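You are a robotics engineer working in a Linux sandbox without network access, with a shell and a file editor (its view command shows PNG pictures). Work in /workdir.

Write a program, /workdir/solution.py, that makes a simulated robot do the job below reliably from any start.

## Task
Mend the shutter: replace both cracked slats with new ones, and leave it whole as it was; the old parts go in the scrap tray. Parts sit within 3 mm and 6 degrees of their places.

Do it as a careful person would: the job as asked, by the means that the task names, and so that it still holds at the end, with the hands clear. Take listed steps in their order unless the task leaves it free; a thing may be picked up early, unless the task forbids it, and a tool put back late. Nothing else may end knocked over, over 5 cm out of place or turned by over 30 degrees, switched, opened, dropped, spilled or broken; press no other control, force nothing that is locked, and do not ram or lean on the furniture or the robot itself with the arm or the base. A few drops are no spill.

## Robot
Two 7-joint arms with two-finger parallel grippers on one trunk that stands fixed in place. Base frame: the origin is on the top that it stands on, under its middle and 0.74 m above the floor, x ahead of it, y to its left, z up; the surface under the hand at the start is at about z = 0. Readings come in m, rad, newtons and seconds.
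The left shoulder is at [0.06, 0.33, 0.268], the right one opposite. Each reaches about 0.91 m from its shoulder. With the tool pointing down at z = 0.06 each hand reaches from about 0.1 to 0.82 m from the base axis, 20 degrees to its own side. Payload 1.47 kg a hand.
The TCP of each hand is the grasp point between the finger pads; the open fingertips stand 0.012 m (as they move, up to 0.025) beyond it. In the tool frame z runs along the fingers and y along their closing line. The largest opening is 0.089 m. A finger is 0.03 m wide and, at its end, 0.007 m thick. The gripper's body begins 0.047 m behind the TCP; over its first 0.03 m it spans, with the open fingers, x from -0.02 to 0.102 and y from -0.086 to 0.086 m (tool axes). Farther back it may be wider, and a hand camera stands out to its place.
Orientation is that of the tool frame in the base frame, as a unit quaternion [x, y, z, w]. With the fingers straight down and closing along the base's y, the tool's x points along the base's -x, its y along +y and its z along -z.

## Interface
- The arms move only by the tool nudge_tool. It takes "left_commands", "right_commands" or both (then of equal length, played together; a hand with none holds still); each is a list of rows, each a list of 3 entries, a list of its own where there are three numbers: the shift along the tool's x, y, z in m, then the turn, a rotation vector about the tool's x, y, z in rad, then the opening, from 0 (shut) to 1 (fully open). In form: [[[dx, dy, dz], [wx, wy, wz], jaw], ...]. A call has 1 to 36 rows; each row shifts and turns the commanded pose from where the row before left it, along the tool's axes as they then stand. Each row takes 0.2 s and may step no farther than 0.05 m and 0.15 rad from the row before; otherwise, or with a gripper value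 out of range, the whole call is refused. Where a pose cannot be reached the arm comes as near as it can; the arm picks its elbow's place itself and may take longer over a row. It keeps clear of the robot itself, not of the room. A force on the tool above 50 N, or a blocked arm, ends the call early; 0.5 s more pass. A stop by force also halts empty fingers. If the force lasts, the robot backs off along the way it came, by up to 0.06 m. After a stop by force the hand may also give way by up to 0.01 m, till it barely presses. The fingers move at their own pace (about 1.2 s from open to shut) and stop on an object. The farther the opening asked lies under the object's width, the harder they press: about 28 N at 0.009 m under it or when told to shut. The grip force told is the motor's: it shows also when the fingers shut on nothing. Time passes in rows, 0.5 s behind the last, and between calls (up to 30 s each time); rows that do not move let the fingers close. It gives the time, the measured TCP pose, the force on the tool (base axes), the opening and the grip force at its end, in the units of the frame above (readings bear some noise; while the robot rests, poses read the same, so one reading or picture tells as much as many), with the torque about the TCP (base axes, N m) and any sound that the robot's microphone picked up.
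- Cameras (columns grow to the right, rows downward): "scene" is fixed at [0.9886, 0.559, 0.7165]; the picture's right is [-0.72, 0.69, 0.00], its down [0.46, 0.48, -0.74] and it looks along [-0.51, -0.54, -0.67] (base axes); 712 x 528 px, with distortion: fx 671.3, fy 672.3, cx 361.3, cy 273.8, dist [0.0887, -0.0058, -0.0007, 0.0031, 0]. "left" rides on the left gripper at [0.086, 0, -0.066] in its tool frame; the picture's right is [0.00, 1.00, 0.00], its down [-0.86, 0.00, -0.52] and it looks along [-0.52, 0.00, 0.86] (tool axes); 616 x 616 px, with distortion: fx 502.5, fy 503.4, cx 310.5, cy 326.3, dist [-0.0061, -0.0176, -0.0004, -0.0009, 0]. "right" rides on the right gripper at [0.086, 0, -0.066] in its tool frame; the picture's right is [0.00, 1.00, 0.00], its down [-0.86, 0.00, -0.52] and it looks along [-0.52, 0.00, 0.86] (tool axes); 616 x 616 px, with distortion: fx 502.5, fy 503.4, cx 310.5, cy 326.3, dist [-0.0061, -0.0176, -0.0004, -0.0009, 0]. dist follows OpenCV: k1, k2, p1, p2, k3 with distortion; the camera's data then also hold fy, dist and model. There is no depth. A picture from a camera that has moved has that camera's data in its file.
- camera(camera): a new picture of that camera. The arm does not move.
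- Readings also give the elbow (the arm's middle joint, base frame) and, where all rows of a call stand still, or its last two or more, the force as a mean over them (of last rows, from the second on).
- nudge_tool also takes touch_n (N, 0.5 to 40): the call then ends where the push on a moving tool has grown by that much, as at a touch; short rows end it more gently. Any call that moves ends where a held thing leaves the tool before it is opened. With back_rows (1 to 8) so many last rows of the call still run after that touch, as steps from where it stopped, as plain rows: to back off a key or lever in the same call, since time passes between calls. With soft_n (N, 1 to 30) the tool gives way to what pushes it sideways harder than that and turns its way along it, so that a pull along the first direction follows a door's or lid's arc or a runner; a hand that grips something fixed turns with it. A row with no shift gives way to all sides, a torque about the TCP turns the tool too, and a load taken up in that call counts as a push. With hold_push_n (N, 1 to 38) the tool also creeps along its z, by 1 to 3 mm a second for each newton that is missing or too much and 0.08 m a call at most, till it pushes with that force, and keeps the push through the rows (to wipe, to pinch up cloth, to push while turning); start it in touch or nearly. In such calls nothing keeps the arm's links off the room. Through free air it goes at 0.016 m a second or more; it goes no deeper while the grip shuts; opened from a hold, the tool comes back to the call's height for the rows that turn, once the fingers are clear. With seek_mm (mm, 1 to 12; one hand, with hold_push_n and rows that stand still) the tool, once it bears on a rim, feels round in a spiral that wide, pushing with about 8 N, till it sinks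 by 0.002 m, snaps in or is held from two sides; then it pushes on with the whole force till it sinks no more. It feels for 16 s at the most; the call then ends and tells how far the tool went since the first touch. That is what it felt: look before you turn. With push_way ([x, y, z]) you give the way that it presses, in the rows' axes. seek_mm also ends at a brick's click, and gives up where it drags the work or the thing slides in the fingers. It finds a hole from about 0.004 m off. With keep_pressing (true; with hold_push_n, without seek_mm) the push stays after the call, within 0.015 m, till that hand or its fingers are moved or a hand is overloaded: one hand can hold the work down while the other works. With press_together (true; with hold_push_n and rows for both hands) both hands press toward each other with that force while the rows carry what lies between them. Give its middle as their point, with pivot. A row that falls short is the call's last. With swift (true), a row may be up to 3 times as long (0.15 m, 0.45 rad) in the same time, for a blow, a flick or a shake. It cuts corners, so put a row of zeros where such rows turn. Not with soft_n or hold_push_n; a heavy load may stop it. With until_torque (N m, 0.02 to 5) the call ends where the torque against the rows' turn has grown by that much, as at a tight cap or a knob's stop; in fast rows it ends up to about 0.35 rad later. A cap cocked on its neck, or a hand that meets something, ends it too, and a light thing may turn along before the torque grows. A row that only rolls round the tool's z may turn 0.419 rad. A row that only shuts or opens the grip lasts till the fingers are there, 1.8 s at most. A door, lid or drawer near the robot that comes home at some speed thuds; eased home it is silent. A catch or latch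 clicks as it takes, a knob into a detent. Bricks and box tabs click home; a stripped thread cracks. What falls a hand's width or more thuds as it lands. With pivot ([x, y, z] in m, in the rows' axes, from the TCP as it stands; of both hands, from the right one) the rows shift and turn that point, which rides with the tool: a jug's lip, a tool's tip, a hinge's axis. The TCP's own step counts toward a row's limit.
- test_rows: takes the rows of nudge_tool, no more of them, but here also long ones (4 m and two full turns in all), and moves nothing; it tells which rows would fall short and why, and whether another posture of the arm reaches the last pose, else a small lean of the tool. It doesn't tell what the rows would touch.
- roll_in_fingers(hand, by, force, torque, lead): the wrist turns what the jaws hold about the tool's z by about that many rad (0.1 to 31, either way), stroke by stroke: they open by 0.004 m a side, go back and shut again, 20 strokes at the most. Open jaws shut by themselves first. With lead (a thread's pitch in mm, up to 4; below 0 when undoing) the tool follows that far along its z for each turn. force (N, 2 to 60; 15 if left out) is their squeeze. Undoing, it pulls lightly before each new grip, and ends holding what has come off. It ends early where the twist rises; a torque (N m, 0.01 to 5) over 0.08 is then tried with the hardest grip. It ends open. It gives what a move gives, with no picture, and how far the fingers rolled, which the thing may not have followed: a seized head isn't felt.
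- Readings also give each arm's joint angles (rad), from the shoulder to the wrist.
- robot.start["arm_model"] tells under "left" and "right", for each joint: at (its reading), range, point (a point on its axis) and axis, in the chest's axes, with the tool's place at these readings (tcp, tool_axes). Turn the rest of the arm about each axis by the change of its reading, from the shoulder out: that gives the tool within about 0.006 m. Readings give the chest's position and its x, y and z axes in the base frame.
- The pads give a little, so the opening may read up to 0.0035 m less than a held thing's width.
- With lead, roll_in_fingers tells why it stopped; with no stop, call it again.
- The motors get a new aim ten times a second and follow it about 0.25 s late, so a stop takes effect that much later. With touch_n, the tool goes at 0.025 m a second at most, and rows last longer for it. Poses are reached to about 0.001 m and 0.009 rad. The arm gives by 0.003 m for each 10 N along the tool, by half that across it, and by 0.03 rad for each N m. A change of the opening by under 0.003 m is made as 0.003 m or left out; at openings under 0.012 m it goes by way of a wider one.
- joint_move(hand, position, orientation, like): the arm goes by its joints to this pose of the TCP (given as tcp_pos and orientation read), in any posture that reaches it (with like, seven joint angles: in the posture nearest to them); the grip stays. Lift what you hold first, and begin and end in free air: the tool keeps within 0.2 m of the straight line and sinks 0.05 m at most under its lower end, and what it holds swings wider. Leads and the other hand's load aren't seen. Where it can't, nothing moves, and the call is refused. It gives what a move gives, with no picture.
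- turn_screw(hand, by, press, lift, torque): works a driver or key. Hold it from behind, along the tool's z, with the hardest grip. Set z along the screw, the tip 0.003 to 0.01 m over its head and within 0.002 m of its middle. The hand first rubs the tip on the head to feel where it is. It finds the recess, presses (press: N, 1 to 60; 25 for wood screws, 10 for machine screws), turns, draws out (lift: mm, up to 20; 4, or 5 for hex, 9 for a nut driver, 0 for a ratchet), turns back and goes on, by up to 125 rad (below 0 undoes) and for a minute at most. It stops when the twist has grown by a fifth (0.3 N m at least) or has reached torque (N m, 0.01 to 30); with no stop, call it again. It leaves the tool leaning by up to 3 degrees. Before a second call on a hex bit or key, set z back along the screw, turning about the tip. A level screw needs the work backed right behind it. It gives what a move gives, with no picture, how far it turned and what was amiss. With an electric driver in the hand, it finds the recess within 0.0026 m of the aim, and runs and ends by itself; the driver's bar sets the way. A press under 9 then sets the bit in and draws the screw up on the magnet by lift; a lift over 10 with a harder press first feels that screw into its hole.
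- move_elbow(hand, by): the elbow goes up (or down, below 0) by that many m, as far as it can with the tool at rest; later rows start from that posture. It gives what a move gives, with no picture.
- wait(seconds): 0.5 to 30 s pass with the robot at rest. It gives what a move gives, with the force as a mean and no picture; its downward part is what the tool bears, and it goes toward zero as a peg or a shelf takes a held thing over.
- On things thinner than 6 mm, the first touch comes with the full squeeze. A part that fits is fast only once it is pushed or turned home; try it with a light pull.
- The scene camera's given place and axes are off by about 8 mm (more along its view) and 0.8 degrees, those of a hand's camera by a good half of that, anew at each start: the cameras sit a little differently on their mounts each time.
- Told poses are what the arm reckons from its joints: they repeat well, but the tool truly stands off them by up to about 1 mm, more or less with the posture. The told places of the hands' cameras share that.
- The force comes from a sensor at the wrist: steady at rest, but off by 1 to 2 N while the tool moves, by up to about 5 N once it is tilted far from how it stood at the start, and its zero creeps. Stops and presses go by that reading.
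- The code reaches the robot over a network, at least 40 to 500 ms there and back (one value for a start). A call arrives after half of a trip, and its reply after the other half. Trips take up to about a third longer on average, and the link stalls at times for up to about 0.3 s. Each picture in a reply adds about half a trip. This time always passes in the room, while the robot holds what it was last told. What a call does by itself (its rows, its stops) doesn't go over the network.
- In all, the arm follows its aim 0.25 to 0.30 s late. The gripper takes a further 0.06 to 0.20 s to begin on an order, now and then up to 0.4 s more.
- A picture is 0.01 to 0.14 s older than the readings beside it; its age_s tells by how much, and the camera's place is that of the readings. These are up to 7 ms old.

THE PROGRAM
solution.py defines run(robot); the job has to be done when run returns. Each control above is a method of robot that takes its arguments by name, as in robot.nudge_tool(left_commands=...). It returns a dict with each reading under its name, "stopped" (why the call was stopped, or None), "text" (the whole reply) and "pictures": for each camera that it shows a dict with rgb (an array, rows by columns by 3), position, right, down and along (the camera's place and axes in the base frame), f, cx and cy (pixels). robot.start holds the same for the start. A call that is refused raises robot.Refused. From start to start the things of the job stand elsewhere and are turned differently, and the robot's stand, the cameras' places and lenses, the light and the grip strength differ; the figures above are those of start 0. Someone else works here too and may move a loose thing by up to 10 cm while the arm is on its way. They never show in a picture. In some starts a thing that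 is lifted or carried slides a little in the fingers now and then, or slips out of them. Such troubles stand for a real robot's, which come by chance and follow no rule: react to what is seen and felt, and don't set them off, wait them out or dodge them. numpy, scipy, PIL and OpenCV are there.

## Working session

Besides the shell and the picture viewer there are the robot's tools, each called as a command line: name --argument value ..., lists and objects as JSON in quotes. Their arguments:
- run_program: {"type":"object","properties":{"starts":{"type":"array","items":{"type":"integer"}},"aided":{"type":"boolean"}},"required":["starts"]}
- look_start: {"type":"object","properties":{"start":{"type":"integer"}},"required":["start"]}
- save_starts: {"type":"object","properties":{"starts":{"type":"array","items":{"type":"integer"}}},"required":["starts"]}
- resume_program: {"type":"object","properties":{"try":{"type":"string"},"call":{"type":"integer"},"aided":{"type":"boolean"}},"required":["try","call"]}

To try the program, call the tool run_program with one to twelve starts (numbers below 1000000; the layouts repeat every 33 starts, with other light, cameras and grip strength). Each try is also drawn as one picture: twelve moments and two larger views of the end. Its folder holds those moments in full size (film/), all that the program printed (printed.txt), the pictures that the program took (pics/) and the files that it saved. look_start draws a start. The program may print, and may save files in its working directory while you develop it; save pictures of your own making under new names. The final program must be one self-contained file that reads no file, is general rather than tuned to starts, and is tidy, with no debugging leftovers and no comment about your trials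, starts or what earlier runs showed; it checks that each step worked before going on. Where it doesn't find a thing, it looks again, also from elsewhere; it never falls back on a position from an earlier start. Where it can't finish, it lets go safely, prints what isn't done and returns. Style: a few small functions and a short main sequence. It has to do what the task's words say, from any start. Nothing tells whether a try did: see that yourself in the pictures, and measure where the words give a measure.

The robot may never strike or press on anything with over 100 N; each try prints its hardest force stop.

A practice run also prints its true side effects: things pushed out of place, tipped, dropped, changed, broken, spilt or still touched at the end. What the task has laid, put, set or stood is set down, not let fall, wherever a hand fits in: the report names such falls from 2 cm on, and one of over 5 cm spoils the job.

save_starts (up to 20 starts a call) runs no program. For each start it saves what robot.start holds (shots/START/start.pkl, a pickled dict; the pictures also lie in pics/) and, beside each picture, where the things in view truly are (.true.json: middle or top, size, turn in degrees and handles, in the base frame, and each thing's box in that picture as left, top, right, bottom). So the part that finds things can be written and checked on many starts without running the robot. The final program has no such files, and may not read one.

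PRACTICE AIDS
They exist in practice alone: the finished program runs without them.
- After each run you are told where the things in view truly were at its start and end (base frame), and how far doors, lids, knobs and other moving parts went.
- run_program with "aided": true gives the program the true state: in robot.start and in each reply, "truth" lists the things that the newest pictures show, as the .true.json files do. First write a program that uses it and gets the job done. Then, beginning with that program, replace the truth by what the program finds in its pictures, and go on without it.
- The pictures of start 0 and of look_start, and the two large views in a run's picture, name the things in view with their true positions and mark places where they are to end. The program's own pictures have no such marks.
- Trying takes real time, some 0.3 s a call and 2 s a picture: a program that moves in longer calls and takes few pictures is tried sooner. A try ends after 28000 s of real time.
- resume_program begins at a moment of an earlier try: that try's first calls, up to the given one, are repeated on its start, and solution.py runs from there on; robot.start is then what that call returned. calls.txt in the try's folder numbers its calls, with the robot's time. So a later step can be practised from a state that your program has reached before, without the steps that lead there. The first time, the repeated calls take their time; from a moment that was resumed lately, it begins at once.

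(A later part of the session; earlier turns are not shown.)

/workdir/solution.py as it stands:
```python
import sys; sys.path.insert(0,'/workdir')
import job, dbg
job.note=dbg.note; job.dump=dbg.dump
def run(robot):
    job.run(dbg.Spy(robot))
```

```bash
cd /workdir && ls && wc -l vis.py job.py dbg.py solution.py && cat vis.py
```

```text
__pycache__
colors.py
dbg.py
devlib.py
devsolution.py
dv.py
job.py
kin.py
lg
m0.npy
old
pics
runs
sheet.py
shots
solution.py
start0
t1.py
t2.py
t3.py
t4.py
truthlog.py
v
vis.py
  244 vis.py
  590 job.py
   68 dbg.py
    5 solution.py
  907 total
import itertools

import cv2
import numpy as np
from numpy.linalg import inv, norm
from scipy.ndimage import gaussian_filter1d, map_coordinates
from scipy.optimize import least_squares
from scipy.spatial.transform import Rotation

RANDOM = np.random.default_rng(0)


# Geometry. A pose is a 4 x 4 matrix; a box is a pair of its middle's pose and its size.

def twist(steps):
    """The pose for a shift and a rotation vector, or for an array of them."""
    steps = np.array(steps, float)
    pose = np.zeros(steps.shape[:-1] + (4, 4))
    pose[..., :3, :3] = Rotation.from_rotvec(steps[..., 3:].copy()).as_matrix()
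    pose[..., :3, 3], pose[..., 3, 3] = steps[..., :3], 1
    return pose


def untwist(pose):
    return np.r_[pose[:3, 3], Rotation.from_matrix(pose[:3, :3]).as_rotvec()]


def place(x=0.0, y=0.0, z=0.0, yaw=0.0, roll=0.0, pitch=0.0):
    return twist(np.r_[x, y, z, Rotation.from_euler("ZXY", [yaw, roll, pitch], degrees=True).as_rotvec()])


def apply(pose, points):
    return np.asarray(points, float) @ pose[:3, :3].T + pose[:3, 3]


def raised(pose, height):
    return place(z=height) @ pose


def levelled(pose):
    """The level pose on the table under this one."""
    return place(*pose[:2, 3], yaw=np.degrees(np.arctan2(pose[1, 0], pose[0, 0])))


def apart(a, b, reach=0.1):
    ends = [(reach, 0, 0), (-reach, 0, 0)]
    return norm(apply(a, ends) - apply(b, ends), axis=1).max()


def ramp(x, zero, one):
    return np.clip((x - zero) / (one - zero), 0, 1)


def lattice(*axes):
    return np.array(list(itertools.product(*axes)), float)


def clearance(points, boxes):
    """How far the nearest of the points stays outside the boxes; below zero inside."""
    return min((np.abs(apply(inv(pose), points)) - np.divide(size, 2)).max(1).min() for pose, size in boxes)


def polyline(corners, pitch):
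    stops = [np.linspace(a, b, int(np.ceil(norm(np.subtract(b, a)) / pitch)) + 1)
             for a, b in zip(corners[:-1], corners[1:])]
    return np.concatenate([np.stack([s[:-1], s[1:]], 1) for s in stops])


def circle(x, y, z, radius, count=16):
    turn = np.linspace(0, -2 * np.pi, count + 1)
    return np.column_stack([x + radius * np.cos(turn), y + radius * np.sin(turn), np.full(count + 1, z)])


def rounded_box(size, radius):
    ball = lattice((0, 1), (0, 1), (0, 1))[1:]
    corner = np.divide(size, 2) - radius + radius * ball / norm(ball, axis=1, keepdims=True)
    return np.concatenate([corner * signs for signs in CORNERS])


CORNERS = lattice((-1, 1), (-1, 1), (-1, 1))
WIRES = np.array([np.linspace(a, b, 12) for a, b in itertools.combinations(CORNERS, 2) if (a != b).sum() == 1])
SURFACE = np.array([p for p in lattice(np.linspace(-1, 1, 12), *[(-1, -0.7, 0.7, 1)] * 2) if abs(p[1:]).max() == 1])
HALF_TURNS = [np.diag([*signs, 1]) for signs in CORNERS if signs.prod() > 0]


# Vision.

class View:
    """One picture, with maps of its colours and the means to project into it."""

    def __init__(self, picture, mount=np.eye(4)):
        self.lens, self.mount = picture, mount
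        axes = np.column_stack([picture[name] for name in ("right", "down", "along")])
        self.told = twist(np.r_[picture["position"], Rotation.from_matrix(axes).as_rotvec()])
        self.eye = self.told[:3, 3]
        rgb = picture["rgb"].astype(np.float32)
        r, g, b = cv2.split(cv2.GaussianBlur(rgb, (0, 0), 0.8) + 1)
        warm, ruddy = (r - b) / (r + b), (r - g) / (r + g)
        self.blue = rgb[..., 2] / 255
        self.white = ramp(warm, 0.29, 0.21) * ramp(b, 45, 70)
        self.wood = ramp(warm, 0.21, 0.29) * ramp(ruddy, 0.28, 0.22)
        self.red = ramp(ruddy, 0.22, 0.28) * ramp(warm, 0.75, 0.68)
        fingers = (r < 60) & (warm < 0.25)
        fingers[:int(0.6 * len(fingers))] = False
        self.clear = 1 - cv2.dilate(fingers.astype(np.float32), np.ones((9, 9)))

    def project(self, points, nudge=np.eye(4)):
        local = apply(inv(self.told @ self.mount @ nudge), points)
        x, y = (np.clip(local[..., k] / np.maximum(local[..., 2], 1e-3), -1.2, 1.2) for k in (0, 1))
        k1, k2, p1, p2, k3 = self.lens.get("dist", np.zeros(5))
        rr = x * x + y * y
        scale = 1 + rr * (k1 + rr * (k2 + rr * k3))
        column = x * scale + 2 * p1 * x * y + p2 * (rr + 2 * x * x)
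        row = y * scale + p1 * (rr + 2 * y * y) + 2 * p2 * x * y
        return np.stack([column * self.lens["f"] + self.lens["cx"],
                         row * self.lens.get("fy", self.lens["f"]) + self.lens["cy"]], -1)

    def edges(self, segments, reach, tone):
        """For each segment, the nearby place in the picture where the tone rises across it."""
        a, b, middle = (self.project(p) for p in (segments[:, 0], segments[:, 1], segments.mean(1)))
        along = (b - a) / np.maximum(norm(b - a, axis=1, keepdims=True), 1e-6)
        normal = along[:, ::-1] * (1, -1)
        steps = np.arange(-reach - 2, reach + 2.1, 0.5)
        lines = middle[:, None] + steps[:, None] * normal[:, None]
        seen = sample(self.clear, lines).min(1) > 0.5
        profile = np.mean([sample(getattr(self, tone), lines + k * along[:, None]) for k in (-1, 0, 1)], 0)
        rise = gaussian_filter1d(profile, 1.5, order=1)
        best = (rise * np.exp(-0.5 * (steps / reach) ** 2))[:, 4:-4].argmax(1) + 4
        index = np.arange(len(best))
        best += rise[index[:, None], best[:, None] + (-1, 0, 1)].argmax(1) - 1
        before, peak, after = (rise[index, best + k] for k in (-1, 0, 1))
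        sharp = seen & (peak > 0.01) & (peak >= before) & (peak >= after)
        shift = steps[best] + 0.25 * (after - before) / np.maximum(2 * peak - before - after, 1e-8)
        return seen, sharp, normal, middle + shift[:, None] * normal

    def silhouette(self, pose, hull):
        """The segments of a convex body that make its outline in this view."""
        pixels = self.project(apply(pose, hull))
        order = cv2.convexHull(pixels.astype(np.float32), clockwise=True, returnPoints=False)[:, 0]
        pieces = [np.zeros((0, 2, 3))]
        for a, b in zip(order, np.roll(order, -1)):
            length = norm(pixels[a] - pixels[b])
            if length > 1.5:
                pieces.append(polyline(hull[[a, b]], norm(hull[a] - hull[b]) / min(length / 12, 50)))
        return np.concatenate(pieces)

    def news(self, boxes):
        """Maps of the white areas and of the edges that the known boxes do not explain."""
        covered, drawn = np.zeros((2, *self.white.shape), np.float32)
        for pose, size in boxes:
            wires = self.project(apply(pose, WIRES * size / 2)).round().astype(np.int32)
            cv2.fillConvexPoly(covered, cv2.convexHull(wires.reshape(-1, 2)), 1)
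            cv2.polylines(drawn, list(wires), False, 1, 5)
        slope = np.hypot(*np.gradient(cv2.GaussianBlur(np.log(self.blue + 0.1), (0, 0), 1)))
        crest = slope / (cv2.dilate(slope, np.ones((5, 5))) + 1e-6)
        edge = ramp(slope, 0.008, 0.03) * crest ** 2 * cv2.dilate(self.white, np.ones((5, 5))) * (1 - drawn)
        return self.clear * (self.white * (2 - np.maximum(covered, drawn)) - 1), self.clear * edge


def sample(image, pixels):
    return map_coordinates(image, [pixels[..., 1], pixels[..., 0]], order=1)


def fit(views, outline, pose, slack, reaches=(16, 8, 3), mount_slack=(0,) * 6, tone="blue"):
    """Moves an outline onto the edges in the views; gives its pose and the share of it that fits."""
    start, mount = pose, views[0].mount
    x = np.zeros(12)

    def misfit(x):
        moved, nudge = start @ twist(x[:6] * slack), twist(x[6:] * mount_slack)
        return np.concatenate([((v.project(apply(moved, p), nudge) - f) * n).sum(1) for v, p, n, f in hits])

    def cost(x, soft):
        gaps = misfit(x)
        return np.r_[np.sign(gaps) * soft * np.sqrt(np.log1p((gaps / soft) ** 2)), x]

    for reach in reaches:
        hits, wanted = [], 0
        for view in views:
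            segments = outline(view, pose)
            seen, sharp, normal, found = view.edges(apply(pose, segments), reach, tone)
            hits.append((view, segments.mean(1)[sharp], normal[sharp], found[sharp]))
            wanted += seen.sum()
            view.mount = mount
        x = least_squares(cost, x, max_nfev=12, args=(reach / 4,)).x
        pose, fitting = start @ twist(x[:6] * slack), (np.abs(misfit(x)) < 1.5).sum()
        for view in views:
            view.mount = mount @ twist(x[6:] * mount_slack)
    return pose, fitting / max(wanted, 20)


def match(views, layers, centre, span, yaws, cell):
    """Slides and turns a flat pattern of colours over the table; gives its best pose and score."""
    size = max(np.hypot(abs(x) + dx / 2, abs(y) + dy / 2) for _, _, fields in layers for x, y, dx, dy, _ in fields)
    half, rim = int(span / cell), int(size / cell) + 1
    gx, gy = np.meshgrid(*[np.arange(-half - rim, half + rim + 1) * cell] * 2)
    kx, ky = np.meshgrid(*[np.arange(-rim, rim + 1) * cell] * 2)
    maps = []
    for colour, z, _ in layers:
        pixels = [view.project(apply(centre, np.dstack([gx, gy, np.full_like(gx, z)]))) for view in views]
        seen = sum(sample(v.clear, p) for v, p in zip(views, pixels))
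        total = sum(sample(v.clear * (2 * getattr(v, colour) - 1), p) for v, p in zip(views, pixels))
        maps.append(np.float32(total / np.maximum(seen, 1)))
    results = []
    for yaw in yaws:
        u, v, _ = apply(place(yaw=-yaw), np.dstack([kx, ky, 0 * kx])).transpose(2, 0, 1)
        score = 0
        for image, (_, _, fields) in zip(maps, layers):
            kernel = sum(weight * ramp(abs(u - x), (dx + cell) / 2, (dx - cell) / 2) * cell / dx
                         * ramp(abs(v - y), (dy + cell) / 2, (dy - cell) / 2) * cell / dy
                         for x, y, dx, dy, weight in fields)
            score = score + cv2.matchTemplate(image, np.float32(kernel), cv2.TM_CCORR)
        _, top, _, (column, row) = cv2.minMaxLoc(score)
        results.append((centre @ place((column - half) * cell, (row - half) * cell, yaw=yaw), top))
    return max(results, key=lambda result: result[1])


def evidence(view, area, edge, size, poses):
    """How well a white box at each of the poses explains what is new in a view."""
    normals = np.trunc(SURFACE)
    on_face = np.abs(normals).sum(1) == 1
    turns, middles = poses[:, :3, :3], poses[:, :3, 3]
    pixels = view.project(SURFACE * size / 2 @ turns.transpose(0, 2, 1) + middles[:, None])
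    eyes = np.einsum("nji,nj->ni", turns, view.eye - middles)
    facing = np.maximum((eyes / norm(eyes, axis=1, keepdims=True))[:, None] * normals, 0)
    faces, visible = facing[:, on_face] @ (0, size[2], size[1]) / max(size[1:]), facing[:, ~on_face].any(-1)
    return (4 * (faces * sample(area, pixels[:, on_face])).mean(1)
            + 2 * (visible * sample(edge, pixels[:, ~on_face])).mean(1))


def hunt(views, boxes, size, centre, span, turn):
    """Finds a loose white part that lies in any attitude round a level pose; gives its pose and score."""
    low, high = (-span, -span, 0.014, -turn, -90, -12), (span, span, 0.062, turn, 90, 12)
    steps = RANDOM.uniform(low, high, (8000, 6))
    steps[:, 3:] = Rotation.from_euler("ZYX", steps[:, [3, 5, 4]], degrees=True).as_rotvec()
    poses, news = centre @ twist(steps), [view.news(boxes) for view in views]
    for blur in (10, 5, 2.5, 1.2):
        maps = [[cv2.GaussianBlur(image, (0, 0), blur) for image in pair] for pair in news]
        for _ in range(8):
            scores = np.mean([evidence(view, *pair, size, poses) for view, pair in zip(views, maps)], 0)
            best = poses[np.argsort(-scores)[:100]]
            spread = blur * np.array([0.0015, 0.0005, 0.0005, 0.08, 0.006, 0.006]) * RANDOM.lognormal(0, 0.8, (900, 6))
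            poses = np.concatenate([best, np.repeat(best, 9, 0) @ twist(RANDOM.normal(0, spread))])
    return poses[0], scores.max()
```

```bash
cd /workdir && cat job.py
```

```text
from vis import *
def note(*a, **k): pass
def dump(*a, **k): pass


# The work. The shutter's frame has x along the slats, y along the strips and z = 0 on the table.
# A part's frame has x along it and y the way that the fingers close on it.

BOARD_Z, FRAME_Z, CARRY_Z = 0.010, 0.046, 0.064
PEG_X, PEG_Y, HOLE = 0.089, 0.11, 0.0037
GROOVES = np.linspace(-0.1, 0.1, 6)
SLAT_SEATS = [place(0, y, 0.030, roll=-35) for y in GROOVES]
STRIP_SEATS = {side: place(side * PEG_X, 0, 0.0525, yaw=90) for side in (1, -1)}
STRIP_SPOTS = {1: place(0.155, 0, 0.0165, yaw=90), -1: place(0.02, 0.21, 0.0165)}
TRAY_SPOTS = [place(0, y, 0.0175) for y in (-0.026, 0.022)]
RACK = place(0.01, 0.3)

FIXTURES = ([(place(z=-0.04), (2, 2, 0.1))]
            + [(place(side * 0.096, 0, 0.028), (0.038, 0.34, 0.036)) for side in (1, -1)]
            + [(place(0, side * 0.147, 0.028), (0.154, 0.046, 0.036)) for side in (1, -1)]
            + [(place(x, y, 0.05), (0.006, 0.006, 0.01)) for x, y in lattice((PEG_X, -PEG_X), (PEG_Y, -PEG_Y))]
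            + [(place(x, y, 0.014), (0.03, 0.03, 0.008)) for x, y in lattice((0.112, -0.112), (0.167, -0.167))]
            + [(RACK @ place(side * 0.065, 0, 0.019), (0.014, 0.11, 0.018)) for side in (1, -1)]
            + [(place(-0.3, 0, 0.01), (0.28, 0.9, 0.02))])
TRAY = ([(place(z=0.012), (0.22, 0.12, 0.004))]
        + [(place(side * 0.1085, 0, 0.0225), (0.003, 0.12, 0.025)) for side in (1, -1)]
        + [(place(0, side * 0.0585, 0.0225), (0.22, 0.003, 0.025)) for side in (1, -1)])


class Part:
    """A loose white part. Its state is 'seated', 'lying', 'found' (just now), 'held' or 'lost'."""

    holes = ()

    def __init__(self, seat=None):
        self.seat, self.state = seat, "lost" if seat is None else "seated"
        self.pose = self.held = None

    def outline(self, view, pose):
        holes = [polyline(circle(x, 0, self.size[2] / 2, HOLE, 24), 1) for x in self.holes]
        return np.concatenate([view.silhouette(pose, rounded_box(self.size, self.radius)), *holes])

    def lowest(self, pose):
        return apply(pose, CORNERS * self.size / 2)[:, 2].min()


class Slat(Part):
    size, radius, grasp = np.array([0.168, 0.007, 0.036]), 0.0028, place(0.02, 0, 0.022, roll=180)


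class Strip(Part):
    size, radius, grasp = np.array([0.27, 0.024, 0.013]), 0.0007, place(0.035, 0, 0.0205, roll=180)
    holes = (PEG_Y, -PEG_Y)


def stile_edges(view, pose, side):
    pieces = []
    for y in (PEG_Y, -PEG_Y):
        peg = [circle(side * PEG_X, y, z, r) for z, r in ((FRAME_Z, 0.003), (0.054, 0.003), (0.055, 0.002))]
        pieces.append(view.silhouette(pose, np.vstack(peg))[:, ::-1])
    notch = [(0.077, -0.0049), (0.0852, -0.0049), (0.0852, 0.0049), (0.077, 0.0049)]
    for y in GROOVES + 0.0112:
        pieces.append(polyline([(side * a, y + b, FRAME_Z) for a, b in notch[::-side]], 0.003))
        pieces.append(polyline([(side * 0.077, y - b, FRAME_Z) for b in (0.008, 0.032)[::side]], 0.006))
    return pieces


def cover_edges(side):
    top = FRAME_Z + Strip.size[2]
    return ([polyline(circle(side * PEG_X, y, top, HOLE), 1) for y in Strip.holes]
            + [polyline([(side * 0.077, y, top) for y in (0.12, -0.12)[::side]], 0.01)])


def shutter_outline(covered, bare):
    """The shutter's outline, with a strip on the covered sides and none on the bare ones."""
    def outline(view, pose):
        eye = apply(inv(pose), view.eye)
        rim = np.array([(0.115 * x, 0.17 * y, FRAME_Z) for x, y in ((1, -1), (1, 1), (-1, 1), (-1, -1), (1, -1))])
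        pieces = [polyline([a, b], 0.01) for a, b in zip(rim[:-1], rim[1:]) if np.cross(b - a, eye - a)[2] > 0]
        pieces += [piece for side in covered for piece in cover_edges(side)]
        return np.concatenate(pieces + [piece for side in bare for piece in stile_edges(view, pose, side)])
    return outline


def tray_outline(view, pose):
    corners = lattice((0.102, -0.102), (0.052, -0.052), (BOARD_Z, 0.035))
    return view.silhouette(pose, np.vstack([circle(*corner, 0.008) for corner in corners]))


def ring(length, width, band, weight):
    return ([(0, side * (width + band) / 2, length, band, weight * 0.35) for side in (1, -1)]
            + [(side * (length + band) / 2, 0, band, width, weight * 0.15) for side in (1, -1)])


FRAME_LOOK = [("white", FRAME_Z, ring(0.17, 0.27, 0.03, 0.4) + ring(0.23, 0.34, 0.02, -0.4))]
TRAY_LOOK = [("red", 0.03, [(0, 0, 0.22, 0.12, 0.5)] + ring(0.226, 0.126, 0.015, -0.5))]
BOARD_LOOK = [("white", FRAME_Z, ring(0.17, 0.27, 0.03, 0.4)),
              ("red", 0.02, [(0.01, -0.31, 0.18, 0.08, 0.15)]),
              ("wood", BOARD_Z, [(0, 0.21, 0.26, 0.04, 0.1), (0, -0.21, 0.26, 0.04, 0.1),
                                 (0.155, 0, 0.03, 0.8, 0.15), (0, 0.385, 0.28, 0.04, 0.1)])]


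# The arms. The left one does the work; the right one holds the frame down and helps to regrasp.

OPEN, TIPS = 0.089, 0.0245
SHOULDER = np.array([0.06, 0.33, 0.268])
PARK = place(0.38, -0.50, 0.33, yaw=135, roll=180)
POSTURES = {"left": [0.75, -0.1, -0.4, 2.0, 0.0, 1.2, 0.2], "right": [0.6, -0.6, -0.6, 2.0, -0.4, 1.5, -2.3]}
AIMS = [(0, 0), (0, 0), (0.0007, 0), (0, -0.0007), (-0.0007, 0), (0, 0.0007)]


class Trouble(Exception):
    """A step did not work out."""


def check(condition, why):
    if not condition:
        raise Trouble(why)


def reachable(tool):
    x, y, z = apply(inv(tool), SHOULDER) + (0, 0, 0.247)
    return np.hypot(np.hypot(x, y) - 0.076, z) < 0.64


def hand_points(shut, wide):
    """Points on the gripper, in the tool's frame, while it closes from one opening to another."""
    profile = [(shut / 2 + 0.002, TIPS), (wide / 2, TIPS)] + [
        (wide / 2 + out, z) for out, z in ((0.007, TIPS), (0.007, 0.016), (0.012, 0.007), (0.012, -0.005),
                                           (0.016, -0.02), (0.045, -0.047))]
    fingers = [(x, side * y, z) for x, side in lattice(np.linspace(-0.015, 0.015, 5), (1, -1)) for y, z in profile]
    return np.vstack([fingers, lattice((0.05, 0.1), (-0.03, 0.03), (-0.047,))])


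class Arm:
    def __init__(self, robot, hand):
        self.robot, self.hand, self.mount = robot, hand, np.eye(4)
        self.width, self.holding = OPEN, False
        self.read(robot.start)

    def read(self, reply):
        turn = Rotation.from_quat(reply[self.hand + "_orientation"]).as_rotvec()
        self.pose = twist(np.r_[reply[self.hand + "_tcp_pos"], turn])
        self.opening, self.stopped = reply[self.hand + "_opening"], reply["stopped"]
        self.heard = str(reply.get("heard"))

    def send(self, steps, **options):
        rows = [[step[:3], step[3:], self.width / OPEN] for step in np.array(steps, float).tolist()]
        for first in range(0, len(rows), 36):
            self.read(self.robot.nudge_tool(**{self.hand + "_commands": rows[first:first + 36]}, **options))
            if self.holding and self.opening < 0.003:
                self.holding = False
                raise Trouble("the part slipped out of the fingers")
            if self.stopped:
                break

    def move(self, goal, step=0.035, **options):
        way = untwist(inv(self.pose) @ goal)
        count = int(max(norm(way[:3]) / step, norm(way[3:]) / 0.14)) + 1
        stops = twist(np.linspace(np.zeros(6), way, count + 1))
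        self.send([untwist(inv(a) @ b) for a, b in zip(stops[:-1], stops[1:])], **options)

    def go(self, goal, step=0.035, within=0.003):
        """Moves through free air, and corrects until the tool is close to the goal."""
        for _ in range(4):
            self.move(goal, step)
            check(not self.stopped or "left the tool" in self.stopped, f"the {self.hand} hand was stopped")
            if apart(self.pose, goal) < within:
                return
        check(apart(self.pose, goal) < 0.01, f"the {self.hand} hand does not reach its place")

    def back(self, distance, step=0.02):
        self.move(self.pose @ place(z=-distance), step)

    def rise(self, height):
        self.move(raised(self.pose, max(height - self.pose[2, 3], 0)))

    def unwind(self, goal):
        """Goes to a pose by the joints, into a posture that leaves the wrist room to turn."""
        turn = Rotation.from_matrix(goal[:3, :3]).as_quat().tolist()
        try:
            self.read(self.robot.joint_move(hand=self.hand, position=goal[:3, 3].tolist(), orientation=turn,
                                            like=POSTURES[self.hand]))
        except self.robot.Refused:
            self.go(goal)

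    def jaws(self, width):
        self.width, self.holding = min(width, OPEN), False
        self.send([np.zeros(6)])

    def grip(self, size, tolerance=0.003):
        self.jaws(0)
        self.holding = abs(self.opening - size) < tolerance
        check(self.holding, "the fingers missed the part")

    def let_go(self):
        """Sets down whatever the fingers hold, frees them and rises."""
        loaded, self.holding = self.holding, False
        if loaded:
            self.move(raised(self.pose, 0.02 - self.pose[2, 3]), 0.005, touch_n=3)
        self.jaws(max(self.opening + 0.012, self.width))
        self.back(0.03)
        self.rise(0.15)

    def look(self):
        return View(self.robot.camera(camera=self.hand)["pictures"][self.hand], self.mount)

    def look_at(self, target, count=3):
        """Views of a level pose from several sides, as far as they are in reach."""
        tools = [target @ place(z=0.03, roll=roll, pitch=-15) @ place(0.06, 0, 0.17, roll=180)
                 for roll in (0, -28, 28, -14, 14, -42, 42, -52)]
        views = []
        for tool in [tool for tool in tools if reachable(tool)][:count]:
            self.width = self.width and OPEN
            self.go(tool)
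            views.append(self.look())
        return views


class Job:
    def __init__(self, robot):
        self.robot, self.arm, self.helper = robot, Arm(robot, "left"), Arm(robot, "right")
        self.strips = {side: Strip(seat) for side, seat in STRIP_SEATS.items()}
        self.slats, self.spares = [Slat(seat) for seat in SLAT_SEATS], [Slat(), Slat()]
        self.parts = [*self.strips.values(), *self.slats, *self.spares]
        self.shutter = self.tray = None

    # Seeing.

    def over(self, x, y, z, yaw=0, roll=0):
        return self.shutter @ place(x, y, z, roll=roll) @ place(yaw=yaw, roll=180)

    def boxes(self, without):
        """All that is known to be on the table, but for one part."""
        return ([(self.shutter @ pose, size) for pose, size in FIXTURES]
                + [(self.tray @ pose, size) for pose, size in TRAY]
                + [(part.pose, part.size) for part in self.parts if part is not without and part.state != "lost"])

    def set_shutter(self, pose):
        self.shutter = pose
        for part in self.parts:
            if part.state == "seated":
                part.pose = pose @ part.seat

    def survey(self):
        """Finds the shutter and the tray, calibrates the hand's camera and gives the cracked slats."""
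        self.helper.unwind(PARK)
        views = [View(picture) for picture in self.robot.start["pictures"].values()]
        for _ in range(3):
            self.shutter, score = match(views, BOARD_LOOK, place(0.45), 0.4, range(-180, 180, 3), 0.008)
            note("coarse", self.shutter, score)
            self.arm.unwind(self.over(0.03, 0.07, 0.3))
            views = []
            for spot in ((0, -0.07, 0.26, -90), (0.03, 0, 0.26), (0.03, 0.12, 0.2, 0, -35), (0, 0.07, 0.26, 90)):
                self.arm.go(self.over(*spot))
                views.append(self.arm.look())
            pose, _ = match(views, FRAME_LOOK, self.shutter, 0.04, range(-4, 5), 0.002)
            pose, quality = fit(views, shutter_outline((1, -1), ()), pose, (0.01, 0.01, 0.001, 0.001, 0.001, 0.03),
                                (20, 10, 5, 3, 3), (0.005,) * 3 + (0.01,) * 3)
            note("survey", pose, quality, untwist(views[0].mount) * 1000)
            if quality > 0.7:
                break
            views.append(View(self.robot.camera(camera="scene")["pictures"]["scene"]))
        check(quality > 0.7, "the shutter is not to be seen")
        self.arm.mount, self.tray = views[0].mount, pose @ place(0.01, -0.31)
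        self.set_shutter(pose)
        marks = self.marks(views[0])
        return [self.slats[k] for k in sorted(np.argsort(marks)[-2:])]

    def marks(self, view):
        """For each seat, the share of its slat's upper face that is not white."""
        face = lattice(np.linspace(-0.06, 0.06, 60), [-Slat.size[1] / 2], np.linspace(-0.006, 0.012, 12))
        marks = [1 - sample(view.white, view.project(apply(self.shutter @ seat, face))).mean() for seat in SLAT_SEATS]
        note("marks", np.round(marks, 2))
        return marks

    def sight_shutter(self, view, sides=(1, -1)):
        covered = [side for side in sides if self.strips[side].state == "seated"]
        outline = shutter_outline(covered, set(sides) - set(covered))
        pose, quality = fit([view], outline, self.shutter, (0.004, 0.004, 0.001, 0.002, 0.002, 0.015))
        note("shutter", pose, quality)
        check(quality > 0.5, "the shutter is not where it was")
        self.set_shutter(pose)

    def sight_tray(self, view):
        for attempt in range(3):
            if attempt:
                self.arm.go(self.tray @ place(0.03, 0.09, 0.08 + 0.06 * attempt, roll=145))
                view = self.arm.look()
            guesses = [self.tray, match([view], TRAY_LOOK, self.tray, 0.12, range(-40, 41, 2), 0.003)[0]]
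            pose, quality = max((fit([view], tray_outline, guess, (0.01, 0.01, 0.001, 0.002, 0.002, 0.1),
                                     (24, 12, 6, 3), tone="red") for guess in guesses), key=lambda result: result[1])
            note("tray", pose, quality)
            self.tray = levelled(pose if quality > 0.3 else guesses[1])
            if quality > 0.6:
                return
        raise Trouble("the scrap tray is not to be seen")

    def sight_held(self, part, view):
        """Measures how the part sits in the fingers, where it may have slid."""
        guesses = [self.arm.pose @ inv(part.held) @ place(x) for x in (0, 0.008, -0.008, 0.016, -0.016)]
        pose, quality = max((fit([view], part.outline, guess, (0.004, 0.001, 0.004, 0.01, 0.06, 0.01), (24, 12, 6, 3))
                             for guess in guesses), key=lambda result: result[1])
        note("held", np.round(untwist(part.held @ inv(self.arm.pose) @ pose) * ([1000] * 3 + [57.3] * 3), 2), quality)
        check(quality > 0.5, "the part is not to be seen in the fingers")
        part.held = inv(pose) @ self.arm.pose

    def sight_lying(self, part):
        """Looks for the part where it was left, and searches for it if it is not there."""
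        upward = np.abs(part.pose[2, :3]) > 0.7
        slack = np.r_[np.where(upward, 0.001, 0.01), 0.03, np.where(upward[1:], 0.05, 0.003)]
        pose, quality = fit([self.arm.look()], part.outline, part.pose, slack, (24, 12, 6, 3))
        note("lying", pose, quality)
        if quality > 0.75:
            part.pose, part.state = pose, "found"
        else:
            self.search(part)

    def search(self, part):
        """Looks round the part's last place from several sides, and then all over the board."""
        x, y, _ = apply(inv(self.shutter), part.pose[:3, 3])
        part.state = "lost"
        for station in (y, y - 0.12, y + 0.12, -0.22, 0, 0.25):
            target = self.shutter @ place(np.clip(x, -0.02, 0.08), np.clip(station, -0.3, 0.36))
            views = self.arm.look_at(target)
            centre, turn = (levelled(part.pose), 45) if station == y else (target, 90)
            pose, score = hunt(views, self.boxes(part), part.size, centre, 0.13, turn) if views else (None, 0)
            note("search", pose, score)
            dump(views=views, boxes=self.boxes(part), size=part.size, centre=centre, turn=turn, pose=pose)
            if score > 0.35:
                part.pose, part.state = pose, "found"
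                return
        raise Trouble("a part is not to be found")

    # Handling.

    def plan(self, part):
        """The best grasp that leaves the fingers room: the part's pose, turned to suit, the tool's and the opening."""
        heading, boxes, choices = self.shutter[:3, :2].sum(1), self.boxes(part), []
        for half_turn, quarter, lean in itertools.product(HALF_TURNS, (0, 1), (0, 8, -8, 16, -16, 24, -24)):
            pose, across, deep = part.pose @ half_turn, part.size[1 + quarter], part.size[2 - quarter]
            axes = place(roll=90 * quarter + lean)
            if pose[:3, 0] @ heading < 0 or (pose @ axes)[2, 2] < 0.65:
                continue
            dip = min(deep / 2 - 0.0012, 0.0205 - deep / 2) + (across > 3 * deep) * across / 2 * abs(lean) / 57
            for shift, shy, gap in lattice((0, -0.01, 0.015, 0.03), (0, 0.15, 0.3), (0.016, 0.01, 0.006)):
                tool = pose @ axes @ place(part.grasp[0, 3] + shift, 0, TIPS - dip + shy * deep, roll=180)
                cost = (4 * quarter + abs(lean) / 8 + 40 * abs(shift) + 300 * shy * (shy * deep > dip + deep / 8)
                        + 3 * shy - 100 * gap)
                choices.append((cost, pose, tool, across, across + gap + deep * abs(lean) / 57))
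        best, lowest = None, 20
        for cost, pose, tool, across, width in sorted(choices, key=lambda choice: choice[0]):
            if cost < lowest and reachable(tool):
                room = clearance(apply(tool, hand_points(across, width)), boxes)
                cost += 1000 * max(0.001 - room, 0)
                if room > -0.002 and cost < lowest:
                    best, lowest = (pose, tool, width), cost
        note("plan", lowest, *(best and (np.round(untwist(inv(part.grasp) @ inv(best[0]) @ best[1]) * ([1000] * 3 + [57.3] * 3), 1), best[2]) or ()))
        return best

    def drag(self, part):
        """Draws a part that the fingers cannot get round sideways into the open, with the fingertips."""
        arm, boxes = self.arm, self.boxes(part)[1:]
        level = max((levelled(part.pose @ turn) for turn in HALF_TURNS),
                    key=lambda pose: pose[:3, 0] @ self.shutter[:3, :2].sum(1))
        lane = lattice(np.linspace(-0.03, 0.05, 9), (0.025, 0.035, 0.045, 0.055), [part.pose[2, 3]])
        side = max((1, -1), key=lambda side: clearance(apply(level, lane * (1, side, 1)), boxes) + RANDOM.normal(0, 0.002))
        tool = level @ place(0, side * 0.004, part.pose[2, 3] + TIPS, roll=180)
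        arm.width = 0
        arm.go(raised(tool, 0.07))
        arm.go(raised(tool, 0.025))
        arm.move(raised(tool, -0.01), 0.004, touch_n=3)
        arm.move(arm.pose @ place(0, -side * 0.025), 0.002, hold_push_n=4)
        arm.rise(0.15)

    def fetch(self, part):
        """Takes a part from wherever it is, so that it hangs upright in the left hand."""
        if part.state == "seated":
            return self.pull(part)
        if part.state == "lying":
            self.arm.width = part.size[1] + 0.016
            self.arm.go(raised(levelled(part.pose) @ part.grasp, 0.13))
            self.sight_lying(part)
        grasp = self.plan(part) if part.attempts % 3 < 2 else None
        if grasp is None:
            self.drag(part)
        check(grasp is not None, "the fingers have no room round the part")
        part.pose, tool, self.arm.width = grasp
        self.arm.go(tool @ place(z=-0.08))
        self.arm.go(tool @ place(z=-0.025), within=0.001)
        self.arm.move(tool, 0.004, touch_n=4)
        check(apart(self.arm.pose, tool) < 0.006, "the fingers met something")
        upright = abs(tool[:3, 1] @ part.pose[:3, 1]) > 0.7
        self.close_on(part, 1 if upright else 2)
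        self.lift(part)
        if not upright:
            self.regrasp(part)

    def close_on(self, part, axis=1):
        """Grips the part across one of its axes, which the fingers turn and centre between them."""
        self.arm.grip(part.size[axis], 0.003 if axis == 1 else 0.005)
        x, _, z = apply(inv(self.arm.pose), part.pose[:3, 3])
        part.held, part.state = place(roll=90 * (axis - 1)) @ place(-x, 0, z, roll=180), "held"

    def lift(self, part):
        low = part.lowest(self.arm.pose @ inv(part.held))
        self.arm.back(max(CARRY_Z - low, 0.01) / -self.arm.pose[2, 2], 0.006)

    def pull(self, part):
        """Draws a part out of its seat; for a strip, the right hand holds the frame down."""
        arm, helper = self.arm, self.helper
        arm.width = part.size[1] + 0.016
        arm.go(part.pose @ raised(part.grasp, 0.065))
        self.sight_shutter(arm.look())
        if isinstance(part, Strip):
            helper.width = 0
            helper.go(self.over(0, -0.148, 0.2, 180))
            helper.go(self.over(0, -0.148, 0.082, 180))
            helper.move(self.over(0, -0.148, 0.06, 180), 0.004, touch_n=4)
            helper.back(-0.006, 0.002)
        arm.go(part.pose @ raised(part.grasp, 0.03), within=0.001)
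        arm.move(part.pose @ part.grasp, 0.005, touch_n=5)
        self.close_on(part)
        arm.back(0.012, 0.002)
        self.lift(part)
        self.park_helper()

    def park_helper(self):
        if apart(self.helper.pose, PARK) > 0.02:
            if self.helper.holding:
                self.helper.let_go()
            self.helper.back(0.08)
            self.helper.rise(0.2)
            self.helper.go(PARK)

    def regrasp(self, part):
        """The right hand takes the part by its end and turns it upright; the left one takes it again."""
        arm, helper = self.arm, self.helper
        meeting = place(*self.shutter[:2, 3], 0.14, yaw=90)
        arm.go(meeting @ place(part.held[0, 3], 0, 0.02, roll=180))
        part.pose = max((arm.pose @ inv(part.held) @ turn for turn in HALF_TURNS),
                        key=lambda pose: 2 * pose[:3, 0] @ meeting[:3, 0] + pose[:3, 2] @ (0.5, 0, 1))
        end = place(0.008 - part.size[0] / 2, roll=180, pitch=90)
        helper.width = part.size[1] + 0.03
        helper.go(part.pose @ end @ place(z=-0.08))
        helper.move(part.pose @ end, 0.005, touch_n=4)
        helper.grip(part.size[1], 0.005)
        arm.jaws(arm.opening + 0.02)
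        arm.back(0.07)
        helper.go(meeting @ end)
        part.pose, arm.width = helper.pose @ inv(end), part.size[1] + 0.025
        arm.go(part.pose @ raised(part.grasp, 0.05))
        pose, quality = fit([arm.look()], part.outline, part.pose, (0.006, 0.002, 0.006, 0.02, 0.06, 0.02), (24, 12, 6, 3))
        note("handed", np.round(untwist(inv(part.pose) @ pose) * ([1000] * 3 + [57.3] * 3), 2), quality)
        part.pose = pose if quality > 0.5 else part.pose
        arm.move(part.pose @ part.grasp, 0.005, touch_n=4)
        self.close_on(part)
        helper.jaws(part.size[1] + 0.03)
        self.park_helper()

    def put_down(self, part, pose):
        """Lowers the held part until it rests at about that pose, and lets it go."""
        self.arm.go(raised(pose @ part.held, 0.03))
        self.arm.move(raised(pose @ part.held, -0.008), 0.004, touch_n=3)
        self.arm.jaws(part.size[1] + 0.011)
        part.state = "lying"
        self.arm.back(0.035)
        self.arm.rise(0.15)

    def insert(self, part, seat, peep, clear, sides):
        """Sets the held part into its seat. It is measured at 'peep' and enters from 'clear' above the seat."""
        for aim in AIMS:
            self.arm.go(self.shutter @ seat @ peep @ part.held)
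            view = self.arm.look()
            self.sight_shutter(view, sides)
            self.sight_held(part, view)
            goal = self.shutter @ seat @ place(*aim)
            self.arm.go(goal @ place(z=peep[2, 3]) @ part.held)
            self.arm.go(goal @ place(z=clear) @ part.held, within=0.0005)
            self.arm.move(goal @ place(z=-0.004) @ part.held, clear / 10, touch_n=5)
            short = apply(inv(goal) @ self.arm.pose, inv(part.held)[:3, 3])[2]
            note("in", untwist(inv(goal) @ self.arm.pose @ inv(part.held)) * 1000)
            if short < clear / 3:
                self.arm.jaws(part.size[1] + 0.013)
                part.pose, part.state = self.shutter @ seat, "lying"
                return
            self.arm.go(goal @ place(z=peep[2, 3]) @ part.held, 0.01)
        raise Trouble("the part does not enter its seat")

    def press(self, part, seat, force):
        """Presses the part into its seat with the shut fingertips; gives how far it then stands out."""
        arm, top = self.arm, self.shutter @ seat @ place(z=part.size[2] / 2 + TIPS, roll=180)
        arm.back(0.035)
        arm.jaws(0)
        arm.go(top @ place(z=-0.014), within=0.001)
        arm.move(top @ place(z=0.006), 0.002, touch_n=4)
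        if force > 4:
            arm.send(np.zeros((10, 6)), hold_push_n=force)
        proud, snapped = -apply(inv(top), arm.pose[:3, 3])[2], "snap" in arm.heard
        note("pressed", proud * 1000, snapped)
        arm.back(0.06)
        return proud, snapped

    # The steps of the job.

    def remove_strip(self, strip, side):
        self.fetch(strip)
        spot = self.shutter @ STRIP_SPOTS[side]
        self.arm.go(raised(spot @ strip.held, CARRY_Z - BOARD_Z))
        self.sight_held(strip, self.arm.look())
        self.put_down(strip, spot)
        strip.pose = spot

    def in_tray(self, slat):
        ends = apply(inv(self.tray) @ slat.pose, [(x * slat.size[0] / 2, 0, 0) for x in (1, -1)])
        return slat.state == "found" and (np.abs(ends) < (0.107, 0.052, 0.035)).all()

    def scrap_slat(self, slat, spot):
        if self.in_tray(slat):
            return
        self.fetch(slat)
        self.arm.go(self.tray @ place(0.02, 0.1, 0.1, roll=145))
        view = self.arm.look()
        self.sight_held(slat, view)
        self.sight_tray(view)
        self.put_down(slat, self.tray @ spot @ place(0, -0.018, -0.0015, roll=-35) @ place(z=0.018))
        slat.pose = self.tray @ spot @ place(roll=-90)
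        self.sight_lying(slat)
        check(self.in_tray(slat), "the old slat is not in the tray")

    def fit_slat(self, slat, seat):
        if slat.pose is None:
            slat.pose = self.shutter @ RACK
            self.search(slat)
        self.fetch(slat)
        self.insert(slat, seat, place(-0.008, 0, 0.06), 0.045, (1, -1))
        check(abs(self.press(slat, seat, 4)[0]) < 0.003, "the new slat is not down in its grooves")
        slat.seat, slat.state = seat, "seated"

    def fit_strip(self, strip, side):
        self.fetch(strip)
        self.insert(strip, strip.seat, place(0, 0.04 * side, 0.02), 0.013, (side,))
        check(any(self.press(strip, strip.seat, force)[1] for force in (28, 36)), "the strip did not snap home")
        strip.state = "seated"

    def insist(self, step, part, *arguments):
        """Runs a step on a part. After trouble, frees the hands, finds the part again and starts over."""
        for part.attempts in range(8):
            try:
                return step(part, *arguments)
            except Trouble as trouble:
                note("TROUBLE", trouble)
                last = trouble
                self.recover(part)
        raise last

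    def recover(self, part):
        if part.state == "held":
            part.pose = self.arm.pose @ inv(part.held)
        self.free_hands()
        if part.state != "seated":
            self.search(part)

    def free_hands(self):
        if not self.arm.holding:
            self.arm.let_go()
        self.park_helper()
        if self.arm.holding:
            self.arm.let_go()


def mend(job):
    cracked = job.survey()
    for side, strip in job.strips.items():
        job.insist(job.remove_strip, strip, side)
    for old, new, spot in zip(cracked, job.spares, TRAY_SPOTS):
        job.insist(job.scrap_slat, old, spot)
        job.insist(job.fit_slat, new, old.seat)
    for side in (-1, 1):
        job.insist(job.fit_strip, job.strips[side], side)
    job.arm.rise(0.25)


def run(robot):
    job = Job(robot)
    try:
        mend(job)
    except Trouble as why:
        print("NOT DONE:", why)
        job.free_hands()
```

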